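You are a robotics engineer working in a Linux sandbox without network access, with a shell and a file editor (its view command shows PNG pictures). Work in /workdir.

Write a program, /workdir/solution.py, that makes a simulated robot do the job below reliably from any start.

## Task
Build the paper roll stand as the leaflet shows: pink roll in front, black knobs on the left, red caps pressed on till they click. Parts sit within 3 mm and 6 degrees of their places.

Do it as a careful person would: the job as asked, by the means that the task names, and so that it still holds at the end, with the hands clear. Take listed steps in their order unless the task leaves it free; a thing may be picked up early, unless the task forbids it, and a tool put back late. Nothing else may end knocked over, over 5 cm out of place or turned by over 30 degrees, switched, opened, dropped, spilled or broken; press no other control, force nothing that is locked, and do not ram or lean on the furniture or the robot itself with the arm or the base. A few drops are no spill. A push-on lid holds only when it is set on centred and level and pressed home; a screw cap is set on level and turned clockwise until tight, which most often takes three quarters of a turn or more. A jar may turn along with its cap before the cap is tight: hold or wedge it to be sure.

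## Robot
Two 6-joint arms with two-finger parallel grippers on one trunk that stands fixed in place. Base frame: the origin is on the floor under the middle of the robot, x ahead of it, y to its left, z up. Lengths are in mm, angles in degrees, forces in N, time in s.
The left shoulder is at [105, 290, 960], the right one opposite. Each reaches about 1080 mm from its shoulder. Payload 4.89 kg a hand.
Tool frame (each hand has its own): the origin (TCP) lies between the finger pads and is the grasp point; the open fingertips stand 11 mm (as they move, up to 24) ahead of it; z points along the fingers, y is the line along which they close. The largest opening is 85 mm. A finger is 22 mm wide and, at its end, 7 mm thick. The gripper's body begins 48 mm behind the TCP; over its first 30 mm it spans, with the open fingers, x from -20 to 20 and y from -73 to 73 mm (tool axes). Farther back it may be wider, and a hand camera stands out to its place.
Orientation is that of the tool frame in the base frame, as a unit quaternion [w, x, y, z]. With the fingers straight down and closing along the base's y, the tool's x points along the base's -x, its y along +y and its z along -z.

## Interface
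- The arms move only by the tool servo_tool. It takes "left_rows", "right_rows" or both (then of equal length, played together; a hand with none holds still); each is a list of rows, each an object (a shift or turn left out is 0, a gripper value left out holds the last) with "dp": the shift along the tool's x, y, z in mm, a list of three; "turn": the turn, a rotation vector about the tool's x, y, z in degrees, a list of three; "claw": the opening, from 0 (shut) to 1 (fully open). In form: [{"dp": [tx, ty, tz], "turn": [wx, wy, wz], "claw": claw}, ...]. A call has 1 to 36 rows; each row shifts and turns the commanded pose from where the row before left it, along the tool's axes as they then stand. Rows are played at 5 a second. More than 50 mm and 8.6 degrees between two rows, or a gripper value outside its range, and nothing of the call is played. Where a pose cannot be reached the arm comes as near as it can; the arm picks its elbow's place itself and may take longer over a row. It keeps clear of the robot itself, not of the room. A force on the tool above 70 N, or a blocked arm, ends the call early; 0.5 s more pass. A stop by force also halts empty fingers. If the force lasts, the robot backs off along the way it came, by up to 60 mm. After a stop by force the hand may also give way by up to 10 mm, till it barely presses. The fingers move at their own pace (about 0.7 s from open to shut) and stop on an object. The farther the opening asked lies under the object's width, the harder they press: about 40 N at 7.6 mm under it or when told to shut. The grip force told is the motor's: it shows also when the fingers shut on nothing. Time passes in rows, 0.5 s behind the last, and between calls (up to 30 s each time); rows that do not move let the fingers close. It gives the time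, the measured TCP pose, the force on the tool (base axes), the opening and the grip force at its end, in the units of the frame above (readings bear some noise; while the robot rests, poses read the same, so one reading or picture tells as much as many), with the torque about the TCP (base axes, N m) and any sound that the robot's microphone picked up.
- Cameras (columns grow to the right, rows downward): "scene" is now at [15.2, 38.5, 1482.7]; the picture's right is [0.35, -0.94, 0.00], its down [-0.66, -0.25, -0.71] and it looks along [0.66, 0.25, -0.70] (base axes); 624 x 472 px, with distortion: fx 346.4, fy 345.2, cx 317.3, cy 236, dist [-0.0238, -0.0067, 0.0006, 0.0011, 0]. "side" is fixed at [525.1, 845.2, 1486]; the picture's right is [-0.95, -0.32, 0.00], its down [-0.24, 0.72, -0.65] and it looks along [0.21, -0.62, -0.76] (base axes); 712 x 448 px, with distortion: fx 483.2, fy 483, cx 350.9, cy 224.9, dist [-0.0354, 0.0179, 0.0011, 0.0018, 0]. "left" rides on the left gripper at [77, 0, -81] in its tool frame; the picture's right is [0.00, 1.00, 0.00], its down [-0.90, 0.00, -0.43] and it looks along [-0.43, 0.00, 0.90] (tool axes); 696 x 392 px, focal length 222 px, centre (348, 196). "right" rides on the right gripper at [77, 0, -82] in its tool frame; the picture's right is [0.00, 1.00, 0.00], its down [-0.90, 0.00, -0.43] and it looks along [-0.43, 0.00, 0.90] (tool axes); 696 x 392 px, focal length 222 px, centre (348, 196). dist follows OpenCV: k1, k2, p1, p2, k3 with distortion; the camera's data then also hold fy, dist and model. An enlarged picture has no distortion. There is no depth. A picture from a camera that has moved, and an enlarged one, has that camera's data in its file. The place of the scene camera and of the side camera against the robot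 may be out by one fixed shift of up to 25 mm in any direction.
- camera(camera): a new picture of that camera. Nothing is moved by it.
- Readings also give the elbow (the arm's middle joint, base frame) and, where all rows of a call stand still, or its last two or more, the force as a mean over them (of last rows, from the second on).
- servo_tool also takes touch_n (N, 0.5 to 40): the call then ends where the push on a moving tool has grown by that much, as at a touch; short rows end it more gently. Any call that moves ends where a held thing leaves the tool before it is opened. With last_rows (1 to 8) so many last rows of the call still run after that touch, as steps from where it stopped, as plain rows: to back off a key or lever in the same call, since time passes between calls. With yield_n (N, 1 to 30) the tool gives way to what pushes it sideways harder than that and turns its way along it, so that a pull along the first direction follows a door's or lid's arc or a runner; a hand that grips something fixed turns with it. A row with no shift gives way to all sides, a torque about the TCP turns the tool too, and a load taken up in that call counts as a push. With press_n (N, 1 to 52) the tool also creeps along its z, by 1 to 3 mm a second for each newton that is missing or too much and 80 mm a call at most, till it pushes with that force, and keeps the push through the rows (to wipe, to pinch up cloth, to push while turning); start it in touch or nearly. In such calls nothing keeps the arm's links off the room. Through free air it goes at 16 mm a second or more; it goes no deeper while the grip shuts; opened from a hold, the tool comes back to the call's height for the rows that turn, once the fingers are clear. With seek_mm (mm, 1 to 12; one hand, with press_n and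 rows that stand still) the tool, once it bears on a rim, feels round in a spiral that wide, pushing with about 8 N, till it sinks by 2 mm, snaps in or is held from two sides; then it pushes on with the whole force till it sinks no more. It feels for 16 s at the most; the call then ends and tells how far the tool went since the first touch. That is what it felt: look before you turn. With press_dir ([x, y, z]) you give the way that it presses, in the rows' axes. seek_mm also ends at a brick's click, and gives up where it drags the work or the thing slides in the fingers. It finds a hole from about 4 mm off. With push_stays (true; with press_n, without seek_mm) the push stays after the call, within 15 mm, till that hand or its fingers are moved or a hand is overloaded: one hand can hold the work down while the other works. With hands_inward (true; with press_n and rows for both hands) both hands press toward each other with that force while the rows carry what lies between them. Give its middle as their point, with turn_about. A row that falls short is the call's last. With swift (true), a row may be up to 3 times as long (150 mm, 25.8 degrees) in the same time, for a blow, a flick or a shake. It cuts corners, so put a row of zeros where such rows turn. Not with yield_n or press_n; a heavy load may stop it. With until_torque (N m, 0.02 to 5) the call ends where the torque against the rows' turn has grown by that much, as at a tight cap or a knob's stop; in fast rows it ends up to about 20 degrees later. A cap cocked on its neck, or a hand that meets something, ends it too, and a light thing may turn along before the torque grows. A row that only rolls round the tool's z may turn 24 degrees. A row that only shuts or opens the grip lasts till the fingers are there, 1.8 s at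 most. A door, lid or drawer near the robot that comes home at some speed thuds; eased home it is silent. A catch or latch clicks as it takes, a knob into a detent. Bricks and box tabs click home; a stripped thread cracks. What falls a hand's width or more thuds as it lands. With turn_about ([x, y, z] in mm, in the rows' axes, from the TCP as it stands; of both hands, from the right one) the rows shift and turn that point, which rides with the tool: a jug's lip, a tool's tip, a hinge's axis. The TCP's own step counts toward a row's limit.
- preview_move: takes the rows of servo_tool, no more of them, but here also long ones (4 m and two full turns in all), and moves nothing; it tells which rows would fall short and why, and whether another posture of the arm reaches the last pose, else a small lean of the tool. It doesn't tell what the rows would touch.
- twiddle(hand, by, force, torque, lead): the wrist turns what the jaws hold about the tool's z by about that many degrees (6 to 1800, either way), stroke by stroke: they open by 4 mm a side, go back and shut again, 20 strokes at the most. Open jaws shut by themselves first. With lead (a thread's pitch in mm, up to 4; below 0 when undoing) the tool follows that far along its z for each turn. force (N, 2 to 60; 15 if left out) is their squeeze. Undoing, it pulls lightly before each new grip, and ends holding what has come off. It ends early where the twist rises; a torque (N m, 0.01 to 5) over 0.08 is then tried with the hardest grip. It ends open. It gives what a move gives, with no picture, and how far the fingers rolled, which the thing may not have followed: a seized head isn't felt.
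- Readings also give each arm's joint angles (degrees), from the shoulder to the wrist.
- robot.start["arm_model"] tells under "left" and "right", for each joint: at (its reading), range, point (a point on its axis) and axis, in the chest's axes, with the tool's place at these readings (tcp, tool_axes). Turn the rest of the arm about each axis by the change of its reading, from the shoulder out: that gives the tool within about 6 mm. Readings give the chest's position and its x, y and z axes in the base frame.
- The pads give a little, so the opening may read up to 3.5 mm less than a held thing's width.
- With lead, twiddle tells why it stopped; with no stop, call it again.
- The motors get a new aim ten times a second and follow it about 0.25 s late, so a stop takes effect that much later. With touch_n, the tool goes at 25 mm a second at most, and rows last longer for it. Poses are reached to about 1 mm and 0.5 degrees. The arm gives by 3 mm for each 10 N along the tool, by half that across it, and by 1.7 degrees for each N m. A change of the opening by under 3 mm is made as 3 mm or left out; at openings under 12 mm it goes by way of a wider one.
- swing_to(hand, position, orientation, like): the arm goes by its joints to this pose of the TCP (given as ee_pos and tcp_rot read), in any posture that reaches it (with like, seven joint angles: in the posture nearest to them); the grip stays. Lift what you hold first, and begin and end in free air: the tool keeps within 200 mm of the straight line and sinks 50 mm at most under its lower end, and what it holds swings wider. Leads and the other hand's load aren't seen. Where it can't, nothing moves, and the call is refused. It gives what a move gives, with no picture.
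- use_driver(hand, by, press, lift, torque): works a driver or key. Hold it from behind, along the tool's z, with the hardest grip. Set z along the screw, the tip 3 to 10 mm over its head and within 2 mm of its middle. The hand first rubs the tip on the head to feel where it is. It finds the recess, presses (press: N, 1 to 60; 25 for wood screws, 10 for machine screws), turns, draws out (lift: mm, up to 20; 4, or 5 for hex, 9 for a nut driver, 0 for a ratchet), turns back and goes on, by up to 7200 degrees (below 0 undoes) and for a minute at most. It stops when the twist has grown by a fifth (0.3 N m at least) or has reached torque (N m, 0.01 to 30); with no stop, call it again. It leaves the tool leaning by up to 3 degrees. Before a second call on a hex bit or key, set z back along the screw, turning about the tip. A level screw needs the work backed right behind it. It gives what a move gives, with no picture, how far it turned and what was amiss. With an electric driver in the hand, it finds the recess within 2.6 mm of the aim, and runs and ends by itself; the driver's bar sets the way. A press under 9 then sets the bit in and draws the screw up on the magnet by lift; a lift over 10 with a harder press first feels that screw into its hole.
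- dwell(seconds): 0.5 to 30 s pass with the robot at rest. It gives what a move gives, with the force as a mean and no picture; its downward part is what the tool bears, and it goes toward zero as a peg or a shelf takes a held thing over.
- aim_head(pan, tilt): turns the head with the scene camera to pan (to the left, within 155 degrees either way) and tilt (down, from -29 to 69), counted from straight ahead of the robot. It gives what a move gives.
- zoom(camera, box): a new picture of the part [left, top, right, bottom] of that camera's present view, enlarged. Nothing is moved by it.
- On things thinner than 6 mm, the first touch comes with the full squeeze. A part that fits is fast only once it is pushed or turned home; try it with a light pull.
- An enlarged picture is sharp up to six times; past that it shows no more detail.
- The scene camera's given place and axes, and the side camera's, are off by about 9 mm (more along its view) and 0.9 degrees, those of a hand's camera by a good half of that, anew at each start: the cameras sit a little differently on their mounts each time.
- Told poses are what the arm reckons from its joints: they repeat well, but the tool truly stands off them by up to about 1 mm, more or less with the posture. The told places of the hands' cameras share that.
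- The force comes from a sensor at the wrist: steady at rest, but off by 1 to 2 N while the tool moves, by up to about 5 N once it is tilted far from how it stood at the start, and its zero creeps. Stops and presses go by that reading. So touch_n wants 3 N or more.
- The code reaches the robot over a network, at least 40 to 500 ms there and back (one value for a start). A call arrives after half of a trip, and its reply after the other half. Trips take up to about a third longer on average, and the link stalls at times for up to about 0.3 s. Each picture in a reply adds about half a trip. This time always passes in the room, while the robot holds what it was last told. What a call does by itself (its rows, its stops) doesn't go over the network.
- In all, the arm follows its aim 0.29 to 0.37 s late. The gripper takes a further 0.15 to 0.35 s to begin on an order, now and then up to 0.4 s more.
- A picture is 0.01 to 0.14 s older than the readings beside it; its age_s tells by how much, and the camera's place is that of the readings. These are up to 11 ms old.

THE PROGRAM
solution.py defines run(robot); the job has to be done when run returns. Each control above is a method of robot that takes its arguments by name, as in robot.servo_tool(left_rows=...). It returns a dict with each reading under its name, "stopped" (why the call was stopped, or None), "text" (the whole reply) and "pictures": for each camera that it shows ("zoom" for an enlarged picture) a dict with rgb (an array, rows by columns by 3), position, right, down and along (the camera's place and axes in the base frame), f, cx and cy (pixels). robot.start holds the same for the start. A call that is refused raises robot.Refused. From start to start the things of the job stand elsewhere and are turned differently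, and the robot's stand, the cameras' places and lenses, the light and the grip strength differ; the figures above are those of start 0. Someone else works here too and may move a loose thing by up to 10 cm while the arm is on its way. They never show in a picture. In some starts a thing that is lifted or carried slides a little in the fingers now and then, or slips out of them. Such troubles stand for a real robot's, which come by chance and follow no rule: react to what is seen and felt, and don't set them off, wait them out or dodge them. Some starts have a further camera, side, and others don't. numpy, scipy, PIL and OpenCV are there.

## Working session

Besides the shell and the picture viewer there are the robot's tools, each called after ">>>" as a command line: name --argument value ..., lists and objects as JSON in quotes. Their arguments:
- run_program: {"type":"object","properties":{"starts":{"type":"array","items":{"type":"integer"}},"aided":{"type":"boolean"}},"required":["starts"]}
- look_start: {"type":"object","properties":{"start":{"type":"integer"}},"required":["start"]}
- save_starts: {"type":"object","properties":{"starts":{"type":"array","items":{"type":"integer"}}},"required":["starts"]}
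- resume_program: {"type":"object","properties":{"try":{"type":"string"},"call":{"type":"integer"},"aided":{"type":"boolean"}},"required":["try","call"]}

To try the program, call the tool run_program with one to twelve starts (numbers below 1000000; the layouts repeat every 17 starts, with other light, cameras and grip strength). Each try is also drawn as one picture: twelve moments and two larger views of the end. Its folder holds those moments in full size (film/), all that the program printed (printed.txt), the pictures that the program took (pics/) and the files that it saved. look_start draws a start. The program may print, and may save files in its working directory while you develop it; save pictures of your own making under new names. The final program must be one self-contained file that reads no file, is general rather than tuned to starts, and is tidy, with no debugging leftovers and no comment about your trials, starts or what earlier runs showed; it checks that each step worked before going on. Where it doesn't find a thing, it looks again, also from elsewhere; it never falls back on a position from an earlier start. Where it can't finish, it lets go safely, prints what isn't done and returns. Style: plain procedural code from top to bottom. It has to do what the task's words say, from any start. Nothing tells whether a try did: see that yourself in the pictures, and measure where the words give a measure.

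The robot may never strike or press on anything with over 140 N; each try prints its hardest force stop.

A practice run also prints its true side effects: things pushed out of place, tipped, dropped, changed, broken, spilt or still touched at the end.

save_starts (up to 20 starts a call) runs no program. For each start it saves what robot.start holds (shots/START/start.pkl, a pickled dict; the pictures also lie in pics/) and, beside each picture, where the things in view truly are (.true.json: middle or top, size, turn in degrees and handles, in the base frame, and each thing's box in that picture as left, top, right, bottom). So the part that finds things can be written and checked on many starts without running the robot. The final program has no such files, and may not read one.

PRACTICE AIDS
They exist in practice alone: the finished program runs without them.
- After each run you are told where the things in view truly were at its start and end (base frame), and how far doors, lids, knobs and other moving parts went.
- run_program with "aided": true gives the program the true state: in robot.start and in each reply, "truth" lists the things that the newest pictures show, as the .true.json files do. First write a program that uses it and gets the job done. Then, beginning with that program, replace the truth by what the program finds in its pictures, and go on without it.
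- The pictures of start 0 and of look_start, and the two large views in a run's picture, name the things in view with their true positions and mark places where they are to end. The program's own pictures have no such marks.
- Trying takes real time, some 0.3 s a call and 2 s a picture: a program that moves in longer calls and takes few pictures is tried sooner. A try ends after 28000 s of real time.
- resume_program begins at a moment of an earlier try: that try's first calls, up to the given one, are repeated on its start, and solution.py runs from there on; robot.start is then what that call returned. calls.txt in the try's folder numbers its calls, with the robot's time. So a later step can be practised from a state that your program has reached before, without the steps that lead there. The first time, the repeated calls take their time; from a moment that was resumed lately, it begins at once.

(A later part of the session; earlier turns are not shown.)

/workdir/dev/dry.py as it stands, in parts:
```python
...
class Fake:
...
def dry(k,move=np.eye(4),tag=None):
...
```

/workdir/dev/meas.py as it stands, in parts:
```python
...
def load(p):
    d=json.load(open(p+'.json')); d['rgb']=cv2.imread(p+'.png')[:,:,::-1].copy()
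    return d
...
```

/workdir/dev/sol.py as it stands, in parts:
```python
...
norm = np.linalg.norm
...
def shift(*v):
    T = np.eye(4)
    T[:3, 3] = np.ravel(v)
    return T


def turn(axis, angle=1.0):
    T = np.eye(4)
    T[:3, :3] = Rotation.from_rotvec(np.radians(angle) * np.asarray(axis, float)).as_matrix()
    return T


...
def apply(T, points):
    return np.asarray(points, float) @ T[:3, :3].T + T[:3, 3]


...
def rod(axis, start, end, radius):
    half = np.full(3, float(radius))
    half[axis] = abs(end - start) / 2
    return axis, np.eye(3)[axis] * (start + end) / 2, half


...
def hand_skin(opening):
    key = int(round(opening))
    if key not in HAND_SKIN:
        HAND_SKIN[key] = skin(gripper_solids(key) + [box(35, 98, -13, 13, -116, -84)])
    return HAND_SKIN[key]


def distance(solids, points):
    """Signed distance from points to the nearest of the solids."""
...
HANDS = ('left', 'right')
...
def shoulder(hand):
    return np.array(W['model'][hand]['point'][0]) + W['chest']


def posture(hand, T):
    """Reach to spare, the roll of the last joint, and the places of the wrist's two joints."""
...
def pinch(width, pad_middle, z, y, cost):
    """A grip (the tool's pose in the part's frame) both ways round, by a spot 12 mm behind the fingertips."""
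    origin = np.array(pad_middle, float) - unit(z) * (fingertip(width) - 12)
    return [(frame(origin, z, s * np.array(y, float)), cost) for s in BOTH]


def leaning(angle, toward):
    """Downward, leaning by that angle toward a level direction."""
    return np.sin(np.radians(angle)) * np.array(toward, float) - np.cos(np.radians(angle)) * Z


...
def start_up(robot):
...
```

```bash
cd /workdir; sed -n '246,250p' runs/019_start55/calls.txt | cut -c1-260; ls runs/019_start55/film | head -20 | tr '\n' ' '; python - <<'EOF'
import json,glob
for k in (4,):
  for f in glob.glob(f'/workdir/shots/{k}/pics/*.true.json'):
    for t in json.load(open(f))['things']:
        if 'sleeve' in t['name'] or 'tube' in t['name']: print(f[-20:],t['name'],t['centre'],t['size'],t['yaw'])
EOF
```

```text
246 540.2 s servo_tool
247 543.0 s servo_tool
248 545.5 s servo_tool
249 547.6 s servo_tool
250 552.1 s servo_tool
00_0s.png 01_43s.png 02_75s.png 03_103s.png 04_130s.png 05_170s.png 06_229s.png 07_288s.png 08_358s.png 09_443s.png 10_581s.png 11_688s.png s/000_side.true.json blue sleeve [717.0, -245.0, 774.0] [51.0, 51.0, 68.0] -90.0
s/000_side.true.json pink sleeve [805.0, -245.0, 774.0] [51.0, 51.0, 68.0] -90.0
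s/000_side.true.json plain tube [717.0, -330.0, 787.0] [51.0, 51.0, 95.0] -90.0
/000_scene.true.json blue sleeve [717.0, -245.0, 774.0] [51.0, 51.0, 68.0] -90.0
/000_scene.true.json pink sleeve [805.0, -245.0, 774.0] [51.0, 51.0, 68.0] -90.0
/000_scene.true.json plain tube [717.0, -330.0, 787.0] [51.0, 51.0, 95.0] -90.0
/000_right.true.json blue sleeve [717.0, -245.0, 774.0] [51.0, 51.0, 68.0] -90.0
/000_right.true.json pink sleeve [805.0, -245.0, 774.0] [51.0, 51.0, 68.0] -90.0
/000_right.true.json plain tube [717.0, -330.0, 787.0] [51.0, 51.0, 95.0] -90.0
s/000_left.true.json blue sleeve [717.0, -245.0, 774.0] [51.0, 51.0, 68.0] -90.0
s/000_left.true.json pink sleeve [805.0, -245.0, 774.0] [51.0, 51.0, 68.0] -90.0
s/000_left.true.json plain tube [717.0, -330.0, 787.0] [51.0, 51.0, 95.0] -90.0
```

```bash
cd /workdir; cat > /tmp/t3.py <<'EOF'
import sys; sys.path.insert(0,'/workdir/dev')
import dry,sol
from sol import *
rec=[]
old=dry.Fake.servo_tool
def st(s,**a):
    for h in HANDS:
        T=s.T[h]
        for r in a.get(h+'_rows',[]):
            T=T@shift(r.get('dp',[0,0,0]))@turn(r.get('turn',[0,0,0]))
            sp,ro,w,j=posture(h,T)[:4]; side=1 if h=='left' else -1
            out=w-shoulder(h); pan=np.arctan2(out[1],out[0])+side*np.arcsin(134/norm(out[:2])); p=j+side*134*np.array([-np.sin(pan),np.cos(pan),0])
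            for nm,P in (('third',p[None]),('hand',apply(T,hand_skin(s.w[h])))):
              for c in ((717,-245),(805,-245),(893,-245)):
                rec.append((distance([rod(2,0,68,25.5)],P-[*c,740]).min(),h,nm,c,round(s.t),T[:3,3].round(),T[:3,2].round(2)))
    return old(s,**a)
dry.Fake.servo_tool=st
print(dry.dry(4))
seen=set()
for r in sorted(rec,key=lambda r:r[0]):
    if r[1:4] not in seen and r[0]<110: seen.add(r[1:4]); print(round(r[0]),*r[1:])
EOF
OMP_NUM_THREADS=1 python /tmp/t3.py
```

```text
4 left built 10 drags 0 t 493 cpu 18 ok
40 right third (805, -245) 429 [947. 106. 830.] [ 0.42  0.81 -0.41]
44 right hand (805, -245) 442 [ 859. -107.  811.] [ 0.64 -0.   -0.77]
53 right hand (893, -245) 447 [ 859. -107.  779.] [ 0.64 -0.   -0.77]
61 right third (893, -245) 429 [947. 106. 830.] [ 0.42  0.81 -0.41]
69 right hand (717, -245) 404 [686. -78. 811.] [ 0.6   0.22 -0.77]
87 right third (717, -245) 421 [950.  79. 830.] [ 0.42  0.81 -0.41]
```

```bash
cd /workdir; cat > /tmp/t4.py <<'EOF'
import sys; sys.path.insert(0,'/workdir/dev')
import dry,sol,pickle
from sol import *
st=pickle.load(open('shots/2/start.pkl','rb')); start_up(dry.Fake(st)); print(shoulder('left'), np.round(st['arm_model']['left']['point'][:2]))
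for x,y in ((880,210),(870,210),(850,200),(911,187)):
    B=shift(x,y,740)
    print(x,y,[(l,round(min(posture('left',shift(0,0,h)@B@shift(83,0,10)@pinch(20,(0,0,76),leaning(l,Y),X,0)[0][0])[0] for h in (0,45)))) for l in (0,-12,-24,-36,-48)])
EOF
python /tmp/t4.py
```

```text
[ 60.  420.2 960. ] [[ 60. 420.   0.]
 [ 82. 284.   0.]]
880 210 [(0, -17), (-12, -5), (-24, 5), (-36, 12), (-48, 17)]
870 210 [(0, -7), (-12, 4), (-24, 15), (-36, 22), (-48, 27)]
850 200 [(0, 10), (-12, 22), (-24, 33), (-36, 42), (-48, 47)]
911 187 [(0, -52), (-12, -40), (-24, -29), (-36, -20), (-48, -14)]
```

```bash
cd /workdir; wc -l src/*.py; cat src/a_shapes.py src/b_motion.py
```

```text
  218 src/a_shapes.py
  188 src/b_motion.py
  288 src/c_vision.py
  141 src/d_search.py
  270 src/e_looking.py
  305 src/f_handling.py
  142 src/g_stand.py
  300 src/h_rolls.py
   38 src/y_dev.py
  102 src/z_main.py
 1992 total
"""Builds the paper roll stand: sides, bars, pink roll, brown roll, caps.

Lengths are in mm, angles in degrees, forces in N.  Poses are 4x4 matrices in the robot's base frame.
The stand's own frame has its origin under the middle of the base board, x to the right and y to the back.
"""
import itertools

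import cv2
import numpy as np
from scipy.ndimage import map_coordinates
from scipy.spatial import ConvexHull
from scipy.spatial.transform import Rotation


class Trouble(Exception):
    """A step did not work out."""


W = {}  # what is known in this run: the robot, its readings, the parts


# ---------------------------------------------------------------- poses

X, Y, Z = np.eye(3)
inv = np.linalg.inv
norm = np.linalg.norm


def unit(v):
    v = np.asarray(v, float)
    return v / np.maximum(norm(v, axis=-1, keepdims=True), 1e-9)


def shift(*v):
    T = np.eye(4)
    T[:3, 3] = np.ravel(v)
    return T


def turn(axis, angle=1.0):
    T = np.eye(4)
    T[:3, :3] = Rotation.from_rotvec(np.radians(angle) * np.asarray(axis, float)).as_matrix()
    return T


def frame(origin, z, y):
    """The pose at origin with its z along z and its y as near to y as it can be."""
    z = unit(z)
    y = unit(y - z * np.dot(y, z))
    T = shift(origin)
    T[:3, :3] = np.c_[np.cross(y, z), y, z]
    return T


def apply(T, points):
    return np.asarray(points, float) @ T[:3, :3].T + T[:3, 3]


def rotvec(T):
    return np.degrees(Rotation.from_matrix(T[:3, :3]).as_rotvec())


def heading(v):
    return np.degrees(np.arctan2(v[1], v[0]))


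def wrap(angle, period=360):
    return (angle + period / 2) % period - period / 2


def apart(A, B):
    """Distance and angle between two poses."""
    return norm(A[:3, 3] - B[:3, 3]), norm(rotvec(inv(A) @ B))


def between(A, B, count, extra_turn=0):
    """Poses from A (left out) to B; the turn about the vertical may be made longer by extra_turn."""
    q = Rotation.from_matrix(B[:3, :3] @ A[:3, :3].T).as_quat()
    yaw = wrap(2 * np.degrees(np.arctan2(q[2], q[3])))
    lean = rotvec(turn(Z, -yaw) @ B @ inv(A))
    poses = []
    for t in np.arange(1, count + 1) / count:
        T = turn(Z, t * (yaw + extra_turn)) @ turn(lean, t) @ A
        T[:3, 3] = A[:3, 3] + t * (B[:3, 3] - A[:3, 3])
        poses.append(T)
    return poses


# ---------------------------------------------------------------- shapes of the parts and of the gripper

def box(x0, x1, y0, y1, z0, z1):
    low, high = np.array([x0, y0, z0], float), np.array([x1, y1, z1], float)
    return None, (low + high) / 2, abs(high - low) / 2


def rod(axis, start, end, radius):
    half = np.full(3, float(radius))
    half[axis] = abs(end - start) / 2
    return axis, np.eye(3)[axis] * (start + end) / 2, half


BOTH = (-1, 1)
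SOLIDS = {
    'base': [box(-115, 115, -100, 100, 0, 10), box(-72.6, 72.6, -100, 100, 0, 24)]
    + [box(93.4 * s, 115 * s, -100, 100, 0, 24) for s in BOTH]
    + [box(-115, 115, 85.4 * s, 100 * s, 0, 24) for s in BOTH],
    'side': [box(-10, 10, -w, w, 0, top) for w, top in ((85, 33), (64.5, 45), (55, 68), (25.3, 95))]
    + [box(-10, 10, a * s, b * s, 0, top) for a, b, top in ((77.5, 85, 45), (42.7, 55, 95)) for s in BOTH],
    'bar': [box(-106, 106, -6, 6, 8, 22), box(-72.4, 72.4, -6, 6, 0, 22)]
    + [box(93.6 * s, 106 * s, -6, 6, 0, 22) for s in BOTH],
    'pink': [rod(0, -70, 70, 26)],
    'brown': [rod(0, -70, 70, 26)],
    'spindle': [rod(0, -20, 0, 13), rod(0, -1, 202, 8)],
    'cap': [rod(0, 0, 22, 13)],
    'rest': [box(-60, 60, -40, 40, 0, 6)] + [box(48 * s, 60 * s, -40, 40, 0, 22) for s in BOTH],
    'cradle': [box(-50, 50, -72, 72, 0, 20)],
    'leaflet': [box(-400, 400, 15 * k, 200, 0, 45 * (k + 1)) for k in range(6)],
    'neighbours': [box(0, 300, -300, 300, 0, 100)],
}
SIDE_PROFILE = [(23.05, 95), (25.35, 90.5), (25.35, 72.3), (29.7, 68), (38.3, 68), (42.65, 72.3), (42.65, 90.5),
                (44.95, 95), (55, 95), (55, 45), (63.5, 45), (64.5, 43.5), (64.5, 33), (77.5, 33), (77.5, 43.5),
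                (78.5, 45), (85, 45), (85, 0.6)]
BAR_PROFILE = [(106, 22), (106, 0), (94.6, 0), (93.6, 2), (93.6, 8), (72.4, 8), (72.4, 2), (71.4, 0)]
WIDTH = {'side': 20, 'bar': 12, 'pink': 52, 'brown': 52, 'spindle': 16, 'cap': 26}

SIDE_X, SIDE_Z = 83, 10  # the places of the parts in the stand's frame
BAR_Y, BAR_Z = 71, 35
AXLE_Y, AXLE_Z = 34, 86
KNOB_X, CAP_X = -95, 95


def fingertip(opening):
    """How far the fingertips stand ahead of the TCP."""
    return np.sqrt(57.15 ** 2 - (opening / 2 - 5.2) ** 2) - 32.8


def gripper_solids(opening):
    h, tip = opening / 2, fingertip(opening)
    solids = [box(-15, 15, -42, 42, -105, -52), rod(2, -200, -101, 39), box(-55, -30, -13, 13, -121, -83)]
    for s in BOTH:
        solids += [box(-11, 11, s * h, s * (h + 7.3), tip - 37.5, tip),
                   box(-7.5, 7.5, s * (h + 6), s * (h + 13.7), tip - 37.5, tip - 6.5),
                   box(-14, 14, s * (h + 1), s * (h + 32), tip - 52, tip - 35),
                   box(-19, 19, s * 9, s * max(h + 32, 67), -95, tip - 45)]
    return solids


def skin(solids, fine=5.0):
    """Points on the surfaces of solids, closer together on small ones."""
    points = []
    for axis, centre, half in solids:
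        gap = fine * (1 if half.min() < 8 else 2.2)
        grid = np.stack(np.meshgrid(*[np.linspace(-1, 1, int(np.ceil(2 * h / gap)) + 1) for h in half]), -1)
        grid = grid[abs(grid).max(-1) == 1]
        if axis is not None:
            across = np.arange(3) != axis
            grid[:, across] = unit(grid[:, across]) * abs(grid[:, across]).max(1, keepdims=True)
        points.append(centre + grid * half)
    return np.vstack(points)


SKIN = {kind: skin(solids) for kind, solids in SOLIDS.items()}
BOUNDS = {kind: (points.min(0), points.max(0)) for kind, points in SKIN.items()}
HAND_SKIN = {}


def hand_skin(opening):
    key = int(round(opening))
    if key not in HAND_SKIN:
        HAND_SKIN[key] = skin(gripper_solids(key) + [box(35, 98, -13, 13, -116, -84)])
    return HAND_SKIN[key]


def distance(solids, points):
    """Signed distance from points to the nearest of the solids."""
    nearest = np.full(len(points), np.inf)
    for axis, centre, half in solids:
        p = points - centre
        d = abs(p) - half
        if axis is not None:
            d = np.c_[d[:, axis], norm(np.delete(p, axis, 1), axis=1) - half[axis - 1]]
        nearest = np.minimum(nearest, norm(np.maximum(d, 0), axis=1) + np.minimum(d.max(1), 0))
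    return nearest


def blocked(solids, eye, points, grow):
    """For each point, whether one of the solids, grown by that much, lies between it and the eye."""
    ray = points - eye
    ray[abs(ray) < 1e-9] = 1e-9
    hit = np.zeros(len(points), bool)
    for axis, centre, half in solids:
        start, size = eye - centre, half + grow
        a, b = (-size - start) / ray, (size - start) / ray
        enter, leave = np.minimum(a, b).max(1), np.maximum(a, b).min(1)
        if axis is not None:
            o, d = np.delete(start, axis), np.delete(ray, axis, 1)
            length = (d * d).sum(1)
            middle = -(d @ o) / length
            room = middle ** 2 - (o @ o - size[axis - 1] ** 2) / length
            root = np.sqrt(np.maximum(room, 0))
            enter, leave = np.maximum(enter, middle - root), np.minimum(leave, middle + root)
        hit |= (enter < leave) & (enter < 1) & (leave > 0)
    return hit


def gap_to_parts(points, skip=(), limit=40.0):
    """The least distance from points to the known things, at most limit."""
    least = limit
    for name, part in W['parts'].items():
        if name not in skip:
            local = apply(inv(part['T']), points)
            low, high = BOUNDS[part['kind']]
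            near = ((local > low - least) & (local < high + least)).all(1) if least > 0 else np.ones(len(local), bool)
            if near.any():
                least = min(least, distance(SOLIDS[part['kind']], local[near]).min())
    return least


# ---------------------------------------------------------------- the arms

HANDS = ('left', 'right')
UPPER_ARM, FOREARM, WRIST_OFFSET, WRIST_LINK, WRIST_TO_TCP = 425, 392, 134, 100, 242


def other(hand):
    return HANDS[hand == 'left']


def shoulder(hand):
    return np.array(W['model'][hand]['point'][0]) + W['chest']


def posture(hand, T):
    """Reach to spare, the roll of the last joint, and the places of the wrist's two joints."""
    side = 1 if hand == 'left' else -1
    z = T[:3, 2]
    wrist = T[:3, 3] - WRIST_TO_TCP * z
    out = wrist - shoulder(hand)
    pan = np.arctan2(out[1], out[0]) + side * np.arcsin(min(1, WRIST_OFFSET / norm(out[:2])))
    ahead, across = np.array([np.cos(pan), np.sin(pan), 0]), np.array([-np.sin(pan), np.cos(pan), 0])
    link = np.cross(z, across)
    if norm(link) < 0.35:
        return -100.0, 0.0, wrist, wrist
    link = unit(link)
    joint = out - WRIST_LINK * link
    spare = UPPER_ARM + FOREARM - np.hypot(joint @ ahead, joint[2]) if norm(out[:2]) > 330 else -100.0
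    roll = np.degrees(np.arctan2(np.cross(T[:3, 0], link) @ z, -link @ T[:3, 0]))
    return spare, roll, wrist, wrist - WRIST_LINK * link


def spare_reach(hand, T):
    spare, roll = posture(hand, T)[:2]
    return min(spare, 2 * (170 - abs(roll)))


def drawn_in(hand, T, spare=10):
    """The pose T, brought toward the shoulder if it lies out of reach."""
    for _ in range(6):
        lack = spare - posture(hand, T)[0]
        if lack < 0.5 or lack == spare + 100:
            break
        T = shift(unit((shoulder(hand) - T[:3, 3]) * [1, 1, 0]) * lack) @ T
    return T


def clearance(hand, T, opening, skip=(), limit=40.0):
    """The least distance of the gripper and the wrist from the table and the known things."""
    points = apply(T, hand_skin(opening))
    joints = np.array(posture(hand, T)[2:])
    wrist = min(gap_to_parts(joints, skip, limit + 70), joints[:, 2].min() - W['table']) - 70
    return min(gap_to_parts(points, skip, limit), wrist, points[:, 2].min() - W['table'] + 2)


def take_in(reply):
    if 'left_ee_pos' not in reply:
        return reply
    W['reply'] = reply
    for hand in HANDS:
        w, x, y, z = reply[hand + '_tcp_rot']
        T = shift(reply[hand + '_ee_pos'])
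        T[:3, :3] = Rotation.from_quat([x, y, z, w]).as_matrix()
        arm = W[hand]
        arm.update(T=T, opening=reply[hand + '_gripper_width'], force=np.array(reply[hand + '_force'], float))
        for name, in_hand in arm['load'].items():
            W['parts'][name]['T'] = T @ in_hand
    return reply


def call(control, **arguments):
    try:
        reply = take_in(getattr(W['robot'], control)(**arguments))
    except W['robot'].Refused as refusal:
        raise Trouble(f'{control} was refused: {refusal}')
    dev_call(control, arguments, reply)  # DEV
    return reply


def rows_for(start, poses):
    rows = []
    for T in poses:
        step = inv(start) @ T
        rows.append({'dp': step[:3, 3].tolist(), 'turn': rotvec(step).tolist()})
        start = T
    return rows


def settle_aim(hand, weight):
    """Rows start from the commanded pose, which is not told: keep an estimate of it near the readings."""
    arm = W[hand]
    error = inv(arm['aim']) @ arm['T']
    arm['aim'] = arm['aim'] @ shift(weight * error[:3, 3]) @ turn(rotvec(error), weight)


def check_load(hand):
    arm = W[hand]
    if arm['load'] and arm['opening'] < arm['held width'] - 4.5:
        names, arm['load'] = list(arm['load']), {}
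        W['lost'] += names
        raise Trouble(f'{names[0]} slipped out of the fingers')


def play(hand, poses, opening=None, loaded=False, **options):
    """Moves the tool through closely spaced poses; returns why it was stopped, if it was."""
    arm = W[hand]
    poses = list(poses) + [poses[-1]] * (0 if options else 2)
    for first in range(0, len(poses), 36):
        batch = poses[first:first + 36]
        rows = rows_for(arm['aim'], batch)
        if opening is not None:
            rows[0]['claw'] = float(np.clip(opening / 85, 0, 1))
        reply = call('servo_tool', **{hand + '_rows': rows}, **options)
        arm['aim'] = batch[-1]
        if reply['stopped'] or 'press_n' in options:
            arm['aim'], arm['samples'] = arm['T'], 0
        check_load(hand)
        if reply['stopped'] or 'press_n' in options:
            return reply['stopped']
    if not loaded:
        far_off = apart(arm['aim'], arm['T'])[0] > 3
        arm['samples'] = 1 if far_off else min(arm['samples'] + 1, 6)
        settle_aim(hand, 1 / arm['samples'])
    return None


def spaced(A, B, step, extra_turn=0):
    length, angle = apart(A, B)
    angle = abs(extra_turn) + angle
    return between(A, B, int(max(length / step, angle / min(7, step / 4), 0.5) + 0.999), extra_turn)


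def slide(hand, T, step=20.0, **options):
    """Straight to T."""
    return play(hand, spaced(W[hand]['aim'], T, step), **options)


def set_fingers(hand, opening):
    call('servo_tool', **{hand + '_rows': [{'claw': float(np.clip(opening / 85, 0, 1))}, {}, {}]})


def room_at(hand, T, opening=None):
    """Clearance of the hand, as it is and with that opening, and of what it carries, with the tool at T."""
    load, now = W[hand]['load'], W[hand]['opening']
    room = clearance(hand, T, now, load, 25)
    if opening is not None and abs(opening - now) > 3:
        room = min(room, clearance(hand, T, opening, load, 25))
    for name, in_hand in load.items():
        points = apply(T @ in_hand, SKIN[W['parts'][name]['kind']][::3])
        room = min(room, gap_to_parts(points, [*load, 'leaflet'], 25), points[:, 2].min() - W['table'])
    return room


def route(hand, goal, opening):
    """Legs up, across and down to the goal, no higher than it takes to keep clear of the known things."""
    start = W[hand]['aim']
    ends = min(room_at(hand, start, opening), room_at(hand, goal, opening))
    step = 30 if W[hand]['load'] else 45
    lowest = min(start[2, 3], goal[2, 3])
    for rise in (0, 30, 60, 90, 130, 170, 220, 280):
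        up, over = (drawn_in(hand, shift(0, 0, max(0, lowest + rise - T[2, 3])) @ T, 5) for T in (start, goal))
        for extra_turn in (0, 360, -360):
            across = [drawn_in(hand, T, 5) for T in spaced(up, over, step * 0.8, extra_turn)]
            spares, rolls = np.array([posture(hand, T)[:2] for T in [start] + across + [goal]]).T
            if abs(np.diff(rolls)).max() < 90 and abs(rolls[1:]).max() < 173 and spares[1:].min() > 0:
                break
        else:
            continue
        wanted = min(18, ends - 1) if rise == 0 else 18
        if all(room_at(hand, T, opening) > wanted for T in [up] + across):
            legs = [spaced(start, up, step), across, spaced(over, goal, step)]
            if all(room_at(hand, T, opening) > min(5, ends - 1) for T in legs[0] + legs[2]):
                return [leg for leg, a in zip(legs, (start, up, over)) if max(apart(a, leg[-1])) > 0.2]
    raise Trouble(f'no clear way for the {hand} hand')


def travel(hand, goal, opening=None):
    """Goes to the goal through free air."""
    legs = route(hand, goal, opening)
    for leg in legs:
        if play(hand, leg, opening):
            raise Trouble(f'the {hand} hand was stopped on its way')
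    if not legs and opening is not None:
        set_fingers(hand, opening)
    if apart(W[hand]['T'], goal)[0] > 8:
        raise Trouble(f'the {hand} hand fell short of its goal')
```

```bash
cd /workdir; cat src/c_vision.py src/d_search.py
```

```text
# ---------------------------------------------------------------- pictures

MOUNT = frame([77, 0, -81], [-0.4301, 0, 0.9028], [-0.9028, 0, -0.4301])
FOCAL, COLUMNS, ROWS = 222.0, 696, 392
ON_TABLE = np.eye(6)[[0, 1, 5]]  # freedoms of a fit: shifts along, then turns about the three axes
ON_LEVEL = np.eye(6)[[0, 1, 2, 5]]
IN_PINCH = np.eye(6)[[0, 2, 4]]
ANY_WAY = np.eye(6)
FIXED = np.zeros((1, 6))


def make_view(picture, hand=None):
    rgb = np.asarray(picture['rgb'])
    f, cx, cy = picture['f'], picture['cx'] - 0.5, picture['cy'] - 0.5
    if picture.get('dist') is not None:
        lens = np.array([[f, 0, cx], [0, picture.get('fy', f), cy], [0, 0, 1]])
        rgb = cv2.undistort(rgb, lens, np.array(picture['dist']), None, np.array([[f, 0, cx], [0, f, cy], [0, 0, 1]]))
    view = {'f': f, 'centre': np.array([cx, cy]), 'size': np.array(rgb.shape[1::-1]), 'hand': hand,
            'image': cv2.GaussianBlur(rgb.astype(np.float32), (0, 0), 0.8)}
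    if hand:
        view.update(tool=W[hand]['T'], opening=W[hand]['opening'], T=W[hand]['T'] @ W[hand]['mount'])
    else:
        view['T'] = frame(picture['position'], picture['along'], np.array(picture['down']))
    dev_view(view, rgb)  # DEV
    return view


def project(view, points):
    q = (points - view['T'][:3, 3]) @ view['T'][:3, :3]
    depth = np.maximum(q[..., 2], 1.0)
    return view['f'] * q[..., :2] / depth[..., None] + view['centre'], depth


def in_picture(view, pixels, border=3):
    return ((pixels > border) & (pixels < view['size'] - 1 - border)).all(-1)


def planned_view(hand, tool):
    """The geometry of the whole picture that the hand's camera would take with the tool at that pose."""
    size = np.array([COLUMNS, ROWS])
    return {'T': tool @ W[hand]['mount'], 'f': FOCAL, 'centre': size / 2, 'size': size, 'hand': hand, 'tool': tool,
            'opening': 85}


def snap(hand, points=None, margin=12.0):
    """A picture of the hand's camera, enlarged round the points if some are given."""
    if points is not None:
        pixels, depth = project(planned_view(hand, W[hand]['T']), np.asarray(points))
        pad = (margin * FOCAL / depth)[:, None]
        low = np.clip((pixels - pad).min(0), 0, [COLUMNS, ROWS])
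        high = np.clip((pixels + pad).max(0), 0, [COLUMNS, ROWS])
        half = np.array([COLUMNS, ROWS]) / 2 * max(*((high - low) / [COLUMNS, ROWS]), 0.2)
        if half[0] < 0.45 * COLUMNS:
            middle = np.clip((low + high) / 2, half, [COLUMNS, ROWS] - half)
            corners = [int(round(v)) for v in (*(middle - half), *(middle + half))]
            return make_view(call('zoom', camera=hand, box=corners)['pictures']['zoom'], hand)
    return make_view(call('camera', camera=hand)['pictures'][hand], hand)


def along_lines(lines, gap):
    """Points and directions along straight edges."""
    points, directions = [np.zeros((0, 3))], [np.zeros((0, 3))]
    for a, b in np.array(lines, float):
        count = max(1, int(round(norm(b - a) / gap)))
        points.append(a + (b - a) * ((np.arange(count) + 0.5) / count)[:, None])
        directions.append(np.tile(unit(b - a), (count, 1)))
    return np.vstack(points), np.vstack(directions)


def along_circles(circles, gap):
    """Points and directions along circles round the x axis."""
    points, directions = [], []
    for x, radius in circles:
        a = np.linspace(0, 2 * np.pi, int(2 * np.pi * radius / gap), endpoint=False)
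        points.append(np.c_[np.full(len(a), x), radius * np.cos(a), radius * np.sin(a)])
        directions.append(np.c_[0 * a, -np.sin(a), np.cos(a)])
    return np.vstack(points), np.vstack(directions)


def plate_edges(half_profile, half_thickness, order):
    """Edges of a plate with a mirrored profile; order sorts (across, along, up) into (x, y, z)."""
    profile = half_profile + [(-a, b) for a, b in half_profile[::-1]]
    lines = [((-half_thickness, *p), (half_thickness, *p)) for p in profile]
    for p, q in zip(profile, profile[1:] + profile[:1]):
        if norm(np.subtract(p, q)) > 5.5:
            lines += [((s * half_thickness, *p), (s * half_thickness, *q)) for s in BOTH]
    return along_lines(np.array(lines)[..., order], 3.5)


def base_edges():
    lines = []
    for s in BOTH:
        lines += [((-106, 100 * s, z), (106, 100 * s, z)) for z in (0, 24)]
        lines += [((115 * s, -91, z), (115 * s, 91, z)) for z in (0, 24)]
        lines += [((x * s, -84, 24), (x * s, 84, 24)) for x in (72.65, 93.45)]
        lines += [((74 * s, 85.43 * t, 24), (92 * s, 85.43 * t, 24)) for t in BOTH]
    return along_lines(lines, 5)


def finger_edges(opening):
    h, lines = opening / 2, []
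    for s in BOTH:
        lines += [((-10.88, s * h, -18.6), (-10.88, s * h, 5.4)), ((-6, s * h, 11.36), (6, s * h, 11.36)),
                  ((10.88, s * (h + 6.69), -23.6), (10.88, s * (h + 6.69), 5.4)),
                  ((10.88, s * (h + 1.6), -23.6), (10.88, s * (h + 1.6), 5.4)),
                  ((10.88, s * (h + 2), -25.97), (10.88, s * (h + 6.5), -25.97)),
                  ((9.58, s * (h + 1.5), 10.06), (9.58, s * (h + 6), 10.06))]
    return along_lines(lines, 1.0)


def bar_edges():
    """Only its ends tell where a bar lies along itself, so they get many points."""
    ends = along_lines([((106 * s, -4, 22), (106 * s, 4, 22)) for s in BOTH], 0.5)
    return [np.vstack(pair) for pair in zip(plate_edges(BAR_PROFILE, 6, [1, 0, 2]), ends)]


ROLL_EDGES = along_circles([(70 * s, r) for s in BOTH for r in (26, 12)], 3)
EDGES = {'base': base_edges(), 'side': plate_edges(SIDE_PROFILE, 10, [0, 1, 2]),
         'bar': bar_edges(), 'pink': ROLL_EDGES, 'brown': ROLL_EDGES,
         'spindle': along_circles([(-20, 10.6), (-17.7, 13), (0, 13), (198.5, 8), (202, 6.2)], 2),
         'cap': along_circles([(0, 13), (19.6, 13), (21.8, 10.6)], 2)}


def own_edges(kind, T, view):
    """The edges of a part at T that face the camera: points on them and their directions."""
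    points, directions = EDGES[kind]
    eye = apply(inv(T), view['T'][:3, 3])
    for axis, centre, half in SOLIDS[kind]:
        if axis is not None and norm(eye[1:]) > half[1] + 1:
            around = np.arctan2(eye[2], eye[1]) + np.arccos(half[1] / norm(eye[1:])) * np.array(BOTH)
            rim = half[1] * np.c_[np.cos(around), np.sin(around)]
            lines = [((centre[0] - half[0] + 2, *p), (centre[0] + half[0] - 2, *p)) for p in rim]
            more = along_lines(lines, 2 if half[0] < 20 else 4)
            points, directions = np.vstack([points, more[0]]), np.vstack([directions, more[1]])
    seen = ~blocked(SOLIDS[kind], eye, points, -0.7 if kind in ('spindle', 'cap') else -0.25)
    return apply(T, points[seen]), directions[seen] @ T[:3, :3].T


def outline(kind, T, view, skip=None):
    """The edges of a part at T that the view shows; with skip, the other known parts hide them too."""
    if kind == 'fingers':
        points, directions = finger_edges(view['opening'])
        return apply(T, points), directions @ T[:3, :3].T
    if kind == 'stand':
        change = T @ inv(W['parts']['base']['T'])
        members = [name for name in W['built'] if W['parts'][name]['kind'] in ('side', 'bar')]
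        edges = [outline(W['parts'][name]['kind'], W['parts'][name]['T'], view, [name]) for name in ['base', *members]]
        return apply(change, np.vstack([e[0] for e in edges])), np.vstack([e[1] for e in edges]) @ change[:3, :3].T
    points, directions = own_edges(kind, T, view)
    seen = ~hidden(view, points, skip)
    return points[seen], directions[seen]


def hidden(view, points, skip):
    covers = [(gripper_solids(view['opening']), view['tool'], 1.2)] if view['hand'] else []
    if skip is not None:
        covers += [(SOLIDS[p['kind']], p['T'], 0.6) for name, p in W['parts'].items()
                   if name not in skip and p['kind'] in EDGES]
    out = ~in_picture(view, project(view, points)[0])
    for solids, T, grow in covers:
        back = inv(T)
        out |= blocked(solids, apply(back, view['T'][:3, 3]), apply(back, points), grow)
    return out


def edge_normals(view, points, directions):
    pixels, depth = project(view, points)
    tangent = unit(project(view, points + 0.1 * directions)[0] - pixels)
    return pixels, tangent[..., ::-1] * [-1, 1], depth


def edge_offsets(view, pixels, normals, reach):
    """How far along each normal the picture's nearest strong edge lies, and whether there is one."""
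    steps = np.arange(-int(2 * reach) - 3, int(2 * reach) + 3.1) / 2
    spots = pixels[:, None] + steps[:, None] * normals[:, None]
    colours = np.stack([map_coordinates(view['image'][..., k], [spots[..., 1], spots[..., 0]], order=1, mode='nearest')
                        for k in range(3)], -1)
    slope = norm(colours[:, 2:] - colours[:, :-2], axis=-1)
    a, b, c, steps = slope[:, :-2], slope[:, 1:-1], slope[:, 2:], steps[2:-2]
    merit = np.where((b >= a) & (b > c) & (b > 4.5), np.sqrt(b) * np.exp(-(steps / reach) ** 2), 0)
    best = np.arange(len(pixels)), merit.argmax(1)
    a, b, c = a[best], b[best], c[best]
    return steps[best[1]] + 0.25 * (a - c) / np.minimum(a - 2 * b + c, -1e-6), merit[best] > 0


def fit(kind, T, views, freedom=ON_TABLE, skip=None, axes=None, reaches=(5, 3.5, 2.5, 1.5, 1, 1)):
    """Moves a part's pose until its edges lie on those in the views; gives the pose and the share that agree.

    The freedoms count along the given axes (a pose, whose origin is the pivot), else upright at the part.
    """
    agree = 0.0
    axes = shift(T[:3, 3]) if axes is None else axes
    shifts, turns = freedom[:, :3] @ axes[:3, :3].T, freedom[:, 3:] @ axes[:3, :3].T
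    for reach in reaches:
        slopes, offsets, scales, total = [], [], [], 0
        for view in views:
            points, directions = outline(kind, T, view, skip)
            if len(points) < 5:
                continue
            pixels, normals, depth = edge_normals(view, points, directions)
            span = max(1.5, reach * view['f'] / np.median(depth))
            offset, found = edge_offsets(view, pixels, normals, span)
            speeds = shifts[:, None] + np.cross(np.radians(turns)[:, None], points - axes[:3, 3])
            slope = 100 * ((project(view, points + 0.01 * speeds)[0] - pixels) * normals).sum(-1).T
            slopes.append(slope[found])
            offsets.append(offset[found])
            scales.append(np.full(found.sum(), max(0.45, span / 4)))
            total += len(points)
        if sum(map(len, offsets)) < 12:
            return T, 0.0
        slopes, offsets, scales = np.vstack(slopes), np.concatenate(offsets), np.concatenate(scales)
        change = np.zeros(len(freedom))
        for narrow in (2.0, 1.4, 1.0, 1.0):
            weights = 1 / (1 + ((offsets - slopes @ change) / (narrow * scales)) ** 2)
            weighted = slopes.T * weights
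            change = np.linalg.solve(weighted @ slopes + 0.5 * np.eye(len(freedom)), weighted @ offsets)
        T = shift(axes[:3, 3] + change @ shifts) @ turn(change @ turns) @ shift(-axes[:3, 3]) @ T
        agree = (abs(offsets - slopes @ change) < 1.5 * scales).sum() / total
    return T, agree


def edge_map(view, blur):
    """The picture's edges as a field of doubled angles, each of about unit strength."""
    if ('edges', blur) not in view:
        gx, gy = (cv2.Sobel(view['image'], cv2.CV_32F, *d, scale=1 / 8) for d in ((1, 0), (0, 1)))
        xx, yy, xy = (gx * gx).sum(-1), (gy * gy).sum(-1), (gx * gy).sum(-1)
        strength = xx + yy
        field = np.dstack([xx - yy, 2 * xy]) / (strength + 0.3 * cv2.dilate(strength, np.ones((5, 5))) + 30)[..., None]
        view['edges', blur] = cv2.GaussianBlur(field, (0, 0), blur)
    return view['edges', blur]


def sample(view, image, pixels):
    spots = np.clip(np.rint(pixels), 0, view['size'] - 1).astype(int)
    return image[spots[..., 1], spots[..., 0]]


def edge_scores(view, points, directions, offsets, blur):
    """For each of many offsets of the points, the sum of how well they lie on the picture's edges."""
    n = edge_normals(view, points + offsets.mean(0), directions)[1]
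    doubled = np.c_[n[:, 0] ** 2 - n[:, 1] ** 2, 2 * n[:, 0] * n[:, 1]]
    pixels = project(view, points + offsets[:, None])[0]
    return ((sample(view, edge_map(view, blur), pixels) * doubled).sum(-1) * in_picture(view, pixels)).sum(1)


def fit_widely(kind, T, views, freedom, skip, axes, far=15, angle=6):
    """Like fit, but if that is in doubt, it tries shifts and turns up to these limits to start from."""
    best = fit(kind, T, views, freedom, skip, axes)
    if best[1] > 0.85 or not far:
        return best
    shifts = [row[:3] @ axes[:3, :3].T for row in freedom if row[:3].any()][:2]
    pivots = [row[3:] @ axes[:3, :3].T for row in freedom if row[3:].any()][-1:]
    steps = np.arange(-far, far + 0.1, max(1.5, far / 40))
    offsets = np.array(list(itertools.product(steps, repeat=len(shifts)))) @ shifts
    edges = [outline(kind, T, view, skip) for view in views]
    found = []
    for a in np.arange(-angle, angle + 0.1, max(1.5, angle / 18)) if pivots else [0]:
        change = shift(axes[:3, 3]) @ turn((pivots or [Z])[0], a) @ shift(-axes[:3, 3])
        scores = np.zeros(len(offsets))
        for view, (points, directions) in zip(views, edges):
            keep = slice(None, None, 1 + len(points) // 150)
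            if len(points):
                scores += edge_scores(view, apply(change, points[keep]), directions[keep] @ change[:3, :3].T, offsets, 2.5)
        found.append((scores.max(), shift(offsets[scores.argmax()]), change))
    for _, moved, turned in sorted(found, key=lambda item: -item[0])[:4]:
        trial = fit(kind, moved @ turned @ T, views, freedom, skip, moved @ axes, (3.5, 2.5, 1.5, 1, 1))
        if trial[1] > best[1] + 0.03:
            best = trial
    return best


def calibrate_camera(hand):
    """Finds how the hand's camera sits on its mount from a picture of the open fingers."""
    W[hand]['mount'] = MOUNT
    view = make_view(call('zoom', camera=hand, box=[174, 196, 522, 392])['pictures']['zoom'], hand)
    tool = view['tool']
    points, directions = outline('fingers', tool, view)
    offsets = np.array(list(itertools.product(np.arange(-16, 16.1, 1.0), repeat=3)))
    scores = np.concatenate([edge_scores(view, points[::2], directions[::2], part, 2.0)
                             for part in np.array_split(offsets, 12)])
    fits = [fit('fingers', shift(offsets[k]) @ tool, [view], ANY_WAY, reaches=(1.2, 1, 0.8, 0.6, 0.5, 0.4, 0.4, 0.4))
            for k in np.argsort(-scores)[:8]]
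    seen_at, agree = max(fits, key=lambda result: result[1])
    W[hand]['mount'] = inv(seen_at) @ view['T']
    log('camera', hand, (inv(MOUNT) @ W[hand]['mount'])[:3, 3], rotvec(inv(MOUNT) @ W[hand]['mount']), agree)  # DEV
    return agree > 0.6 and apart(MOUNT, W[hand]['mount'])[1] < 4


# ---------------------------------------------------------------- finding the parts

COLOURS = {  # hue from, hue to, least saturation, with the table taken as grey
    'base': (8, 40, 0.22), 'side': (22, 46, 0.25), 'brown': (22, 46, 0.3), 'bar': (195, 240, 0.3),
    'pink': (318, 358, 0.3), 'cap': (-9, 14, 0.38)}
CORE = {  # points well inside a part, where a picture must show its colour; the first is its middle
    'base': [(x, y, 24) for x in (0, -55, 55) for y in (0, -80, 80)],
    'side': [(0, 0, 47), (0, 0, 85)] + [(0, y * s, z) for y, z in ((72, 15), (40, 12), (45, 58)) for s in BOTH],
    'bar': [(x, 0, 13) for x in (0, -98, 98, -60, 60, -30, 30)],
    'pink': [(0, 0, 0)] + [(x, y, 0) for x in (-45, 45, 0) for y in (-17, 17)],
    'spindle': [(-10, 0, 0), (-10, 6, 0), (-10, -6, 0), (-14, 0, 0)],
    'cap': [(11, 0, 0), (16, 0, 0), (6, 0, 0), (11, 6, 0), (11, -6, 0), (11, 0, 6), (11, 0, -6)]}
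CORE['brown'] = CORE['pink']
LIES = {  # the ways a part can rest on the table, each with the turn after which it looks the same
    'base': [(np.eye(4), 180)],
    'side': [(np.eye(4), 180), (shift(0, 0, 10) @ turn(Y, 90), 360)],
    'bar': [(np.eye(4), 180), (shift(0, 0, 6) @ turn(X, 90), 360), (shift(0, 0, 22) @ turn(X, 180), 180)],
    'pink': [(shift(0, 0, 33), 180), (shift(0, 0, 26), 180)],
    'spindle': [(shift(0, 0, 22), 360), (shift(0, 0, 13) @ turn(Y, 1.4), 360)],
    'cap': [(turn(Y, -90), 1), (shift(0, 0, 13), 180)]}
LIES['brown'] = LIES['pink']
GOOD_FIT = {'base': 0.5, 'side': 0.45, 'bar': 0.5, 'pink': 0.45, 'brown': 0.45, 'spindle': 0.5, 'cap': 0.5}


def table_white(views):
    """The colour of the bare table in a camera's pictures: the middle one of their dull pixels."""
    colours = np.vstack([v['image'][:int(0.7 * v['size'][1]):4, ::4].reshape(-1, 3) for v in views]) + 1
    white = np.median(colours, 0)
    for _ in range(2):
        balanced = colours / white
        dull = (balanced.min(1) > 0.82 * balanced.max(1)) & (balanced.min(1) > 0.6)
        white = np.median(colours[dull], 0) if dull.any() else white
    return white


def gripper_mask(view):
    if 'gripper' not in view:
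        view['gripper'] = np.zeros(view['size'][::-1], np.uint8)
        for solid in gripper_solids(view['opening']) if view['hand'] else []:
            pixels, depth = project(view, apply(view['tool'], skin([solid], 10)))
            if (depth > 8).sum() > 2:
                hull = cv2.convexHull(np.rint(pixels[depth > 8]).astype(np.int32))
                cv2.fillConvexPoly(view['gripper'], hull, 1)
    return view['gripper'] > 0


def colour_map(view, kind):
    """1 where the picture has the part's colour, -1 where it shows bare table, else 0."""
    if ('colour', kind) not in view:
        white = view['white'] if 'white' in view else W[view['hand']]['white']
        hue, strength, value = cv2.split(cv2.cvtColor(view['image'] / white.astype(np.float32), cv2.COLOR_RGB2HSV))
        if kind == 'spindle':
            own = (value < 0.62) & (strength < 0.3)
        else:
            low, high, least = COLOURS[kind]
            own = ((hue - low) % 360 < high - low) & (strength > least) & (value > 0.25)
        bare = (strength < (0.25 if kind == 'spindle' else 0.16)) & (value > 0.7)
        view['colour', kind] = (own.astype(np.int8) - bare) * ~gripper_mask(view)
    return view['colour', kind]


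def colour_at(view, kind, points):
    pixels = project(view, points)[0]
    return sample(view, colour_map(view, kind), pixels) * in_picture(view, pixels)


def colour_agrees(kind, T, views, least=0.55):
    marks = np.array([colour_at(view, kind, apply(T, CORE[kind])) for view in views])
    return (marks > 0).any(0).mean() >= least and (marks < 0).mean() < 0.13


def is_taken(points, skip):
    taken = np.zeros(len(points), bool)
    for name, part in W['parts'].items():
        if name not in skip and part['kind'] in EDGES:
            taken |= distance(SOLIDS[part['kind']], apply(inv(part['T']), points)) < 2
    return taken


def guesses(kind, views, middle, radius, lie, skip, step):
    """Likely poses of a part that rests in the given way, best first."""
    rest, period = lie
    rest = shift(-apply(rest, CORE[kind][0]) * [1, 1, 0]) @ rest
    grid = np.arange(-radius, radius + 1, step)
    spots = np.stack(np.meshgrid(middle[0] + grid, middle[1] + grid, [W['table']]), -1).reshape(-1, 3)
    middles = spots + apply(rest, CORE[kind][0])
    marks = np.array([colour_at(view, kind, middles) for view in views])
    likely = np.flatnonzero((marks > 0).any(0) & (marks >= 0).all(0))
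    spots = spots[likely[~is_taken(middles[likely], skip)]]
    found = []
    for yaw in np.arange(0, period, 1.5 if kind == 'spindle' else 3):
        T = turn(Z, yaw) @ rest
        alive, misses = spots, np.zeros(len(spots))
        for point in apply(T, CORE[kind][1:]):
            marks = np.array([colour_at(view, kind, alive + point) for view in views])
            misses = misses + ~(marks > 0).any(0) + 2 * (marks < 0).any(0)
            alive, misses = alive[misses < 3], misses[misses < 3]
        for x in (15, 60, 100, 140, 185) if kind == 'spindle' else ():
            alive = alive[np.any([colour_at(view, kind, alive + apply(T, [x, 0, 0])) < 0 for view in views], 0)]
        cells = np.floor(alive[:, :2] / 140) @ [1, 100]
        for cell in np.unique(cells):
            group = alive[cells == cell]
            centre = group.mean(0)
            score, count = np.zeros(len(group)), 0
            for view in views:
                points, directions = own_edges(kind, shift(centre) @ T, view)
                pixels = project(view, points)[0]
                keep = np.flatnonzero(in_picture(view, pixels) & ~sample(view, gripper_mask(view), pixels))
                keep = keep[::1 + len(points) // 110]
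                if len(keep):
                    score += edge_scores(view, points[keep], directions[keep], group - centre, 1.4)
                    count += len(keep)
            found += [(score[k] / (count + 50), shift(group[k]) @ T) for k in np.argsort(-score)[:3]]
    chosen = []
    for _, T in sorted(found, key=lambda item: -item[0])[:400]:
        if len(chosen) < 10 and all(norm(apply(T, CORE[kind]) - apply(C, CORE[kind]), axis=1).max() > 9 for C in chosen):
            chosen.append(T)
    return chosen


def search(kind, names, views, middle, radius, lies=None, step=3.0):
    """Looks for the named parts of one kind; those that it finds are entered, and their names given."""
    for name in names:
        W['parts'].pop(name, None)
    freedom = ON_LEVEL if kind in ('pink', 'brown') else ON_TABLE
    poses = [T for lie in lies or LIES[kind][:1] for T in guesses(kind, views, middle, radius, lie, (), step)]
    done = []
    for name in names:
        poses = [T for T in poses if not is_taken(apply(T, CORE[kind]), ()).any()]
        fits = [fit(kind, T, views, freedom, ()) for T in poses]
        fits = [(T, agree) for T, agree in fits
                if colour_agrees(kind, T, views) and not is_taken(apply(T, CORE[kind]), ()).any()]
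        T, agree = max(fits, key=lambda result: result[1], default=(None, 0))
        log('search', name, T if T is None else T[:3, 3], np.sort([f[1] for f in fits])[::-1][:10])  # DEV
        if agree < GOOD_FIT[kind]:
            break
        W['parts'][name] = {'kind': kind, 'T': T}
        done.append(name)
    return done
```

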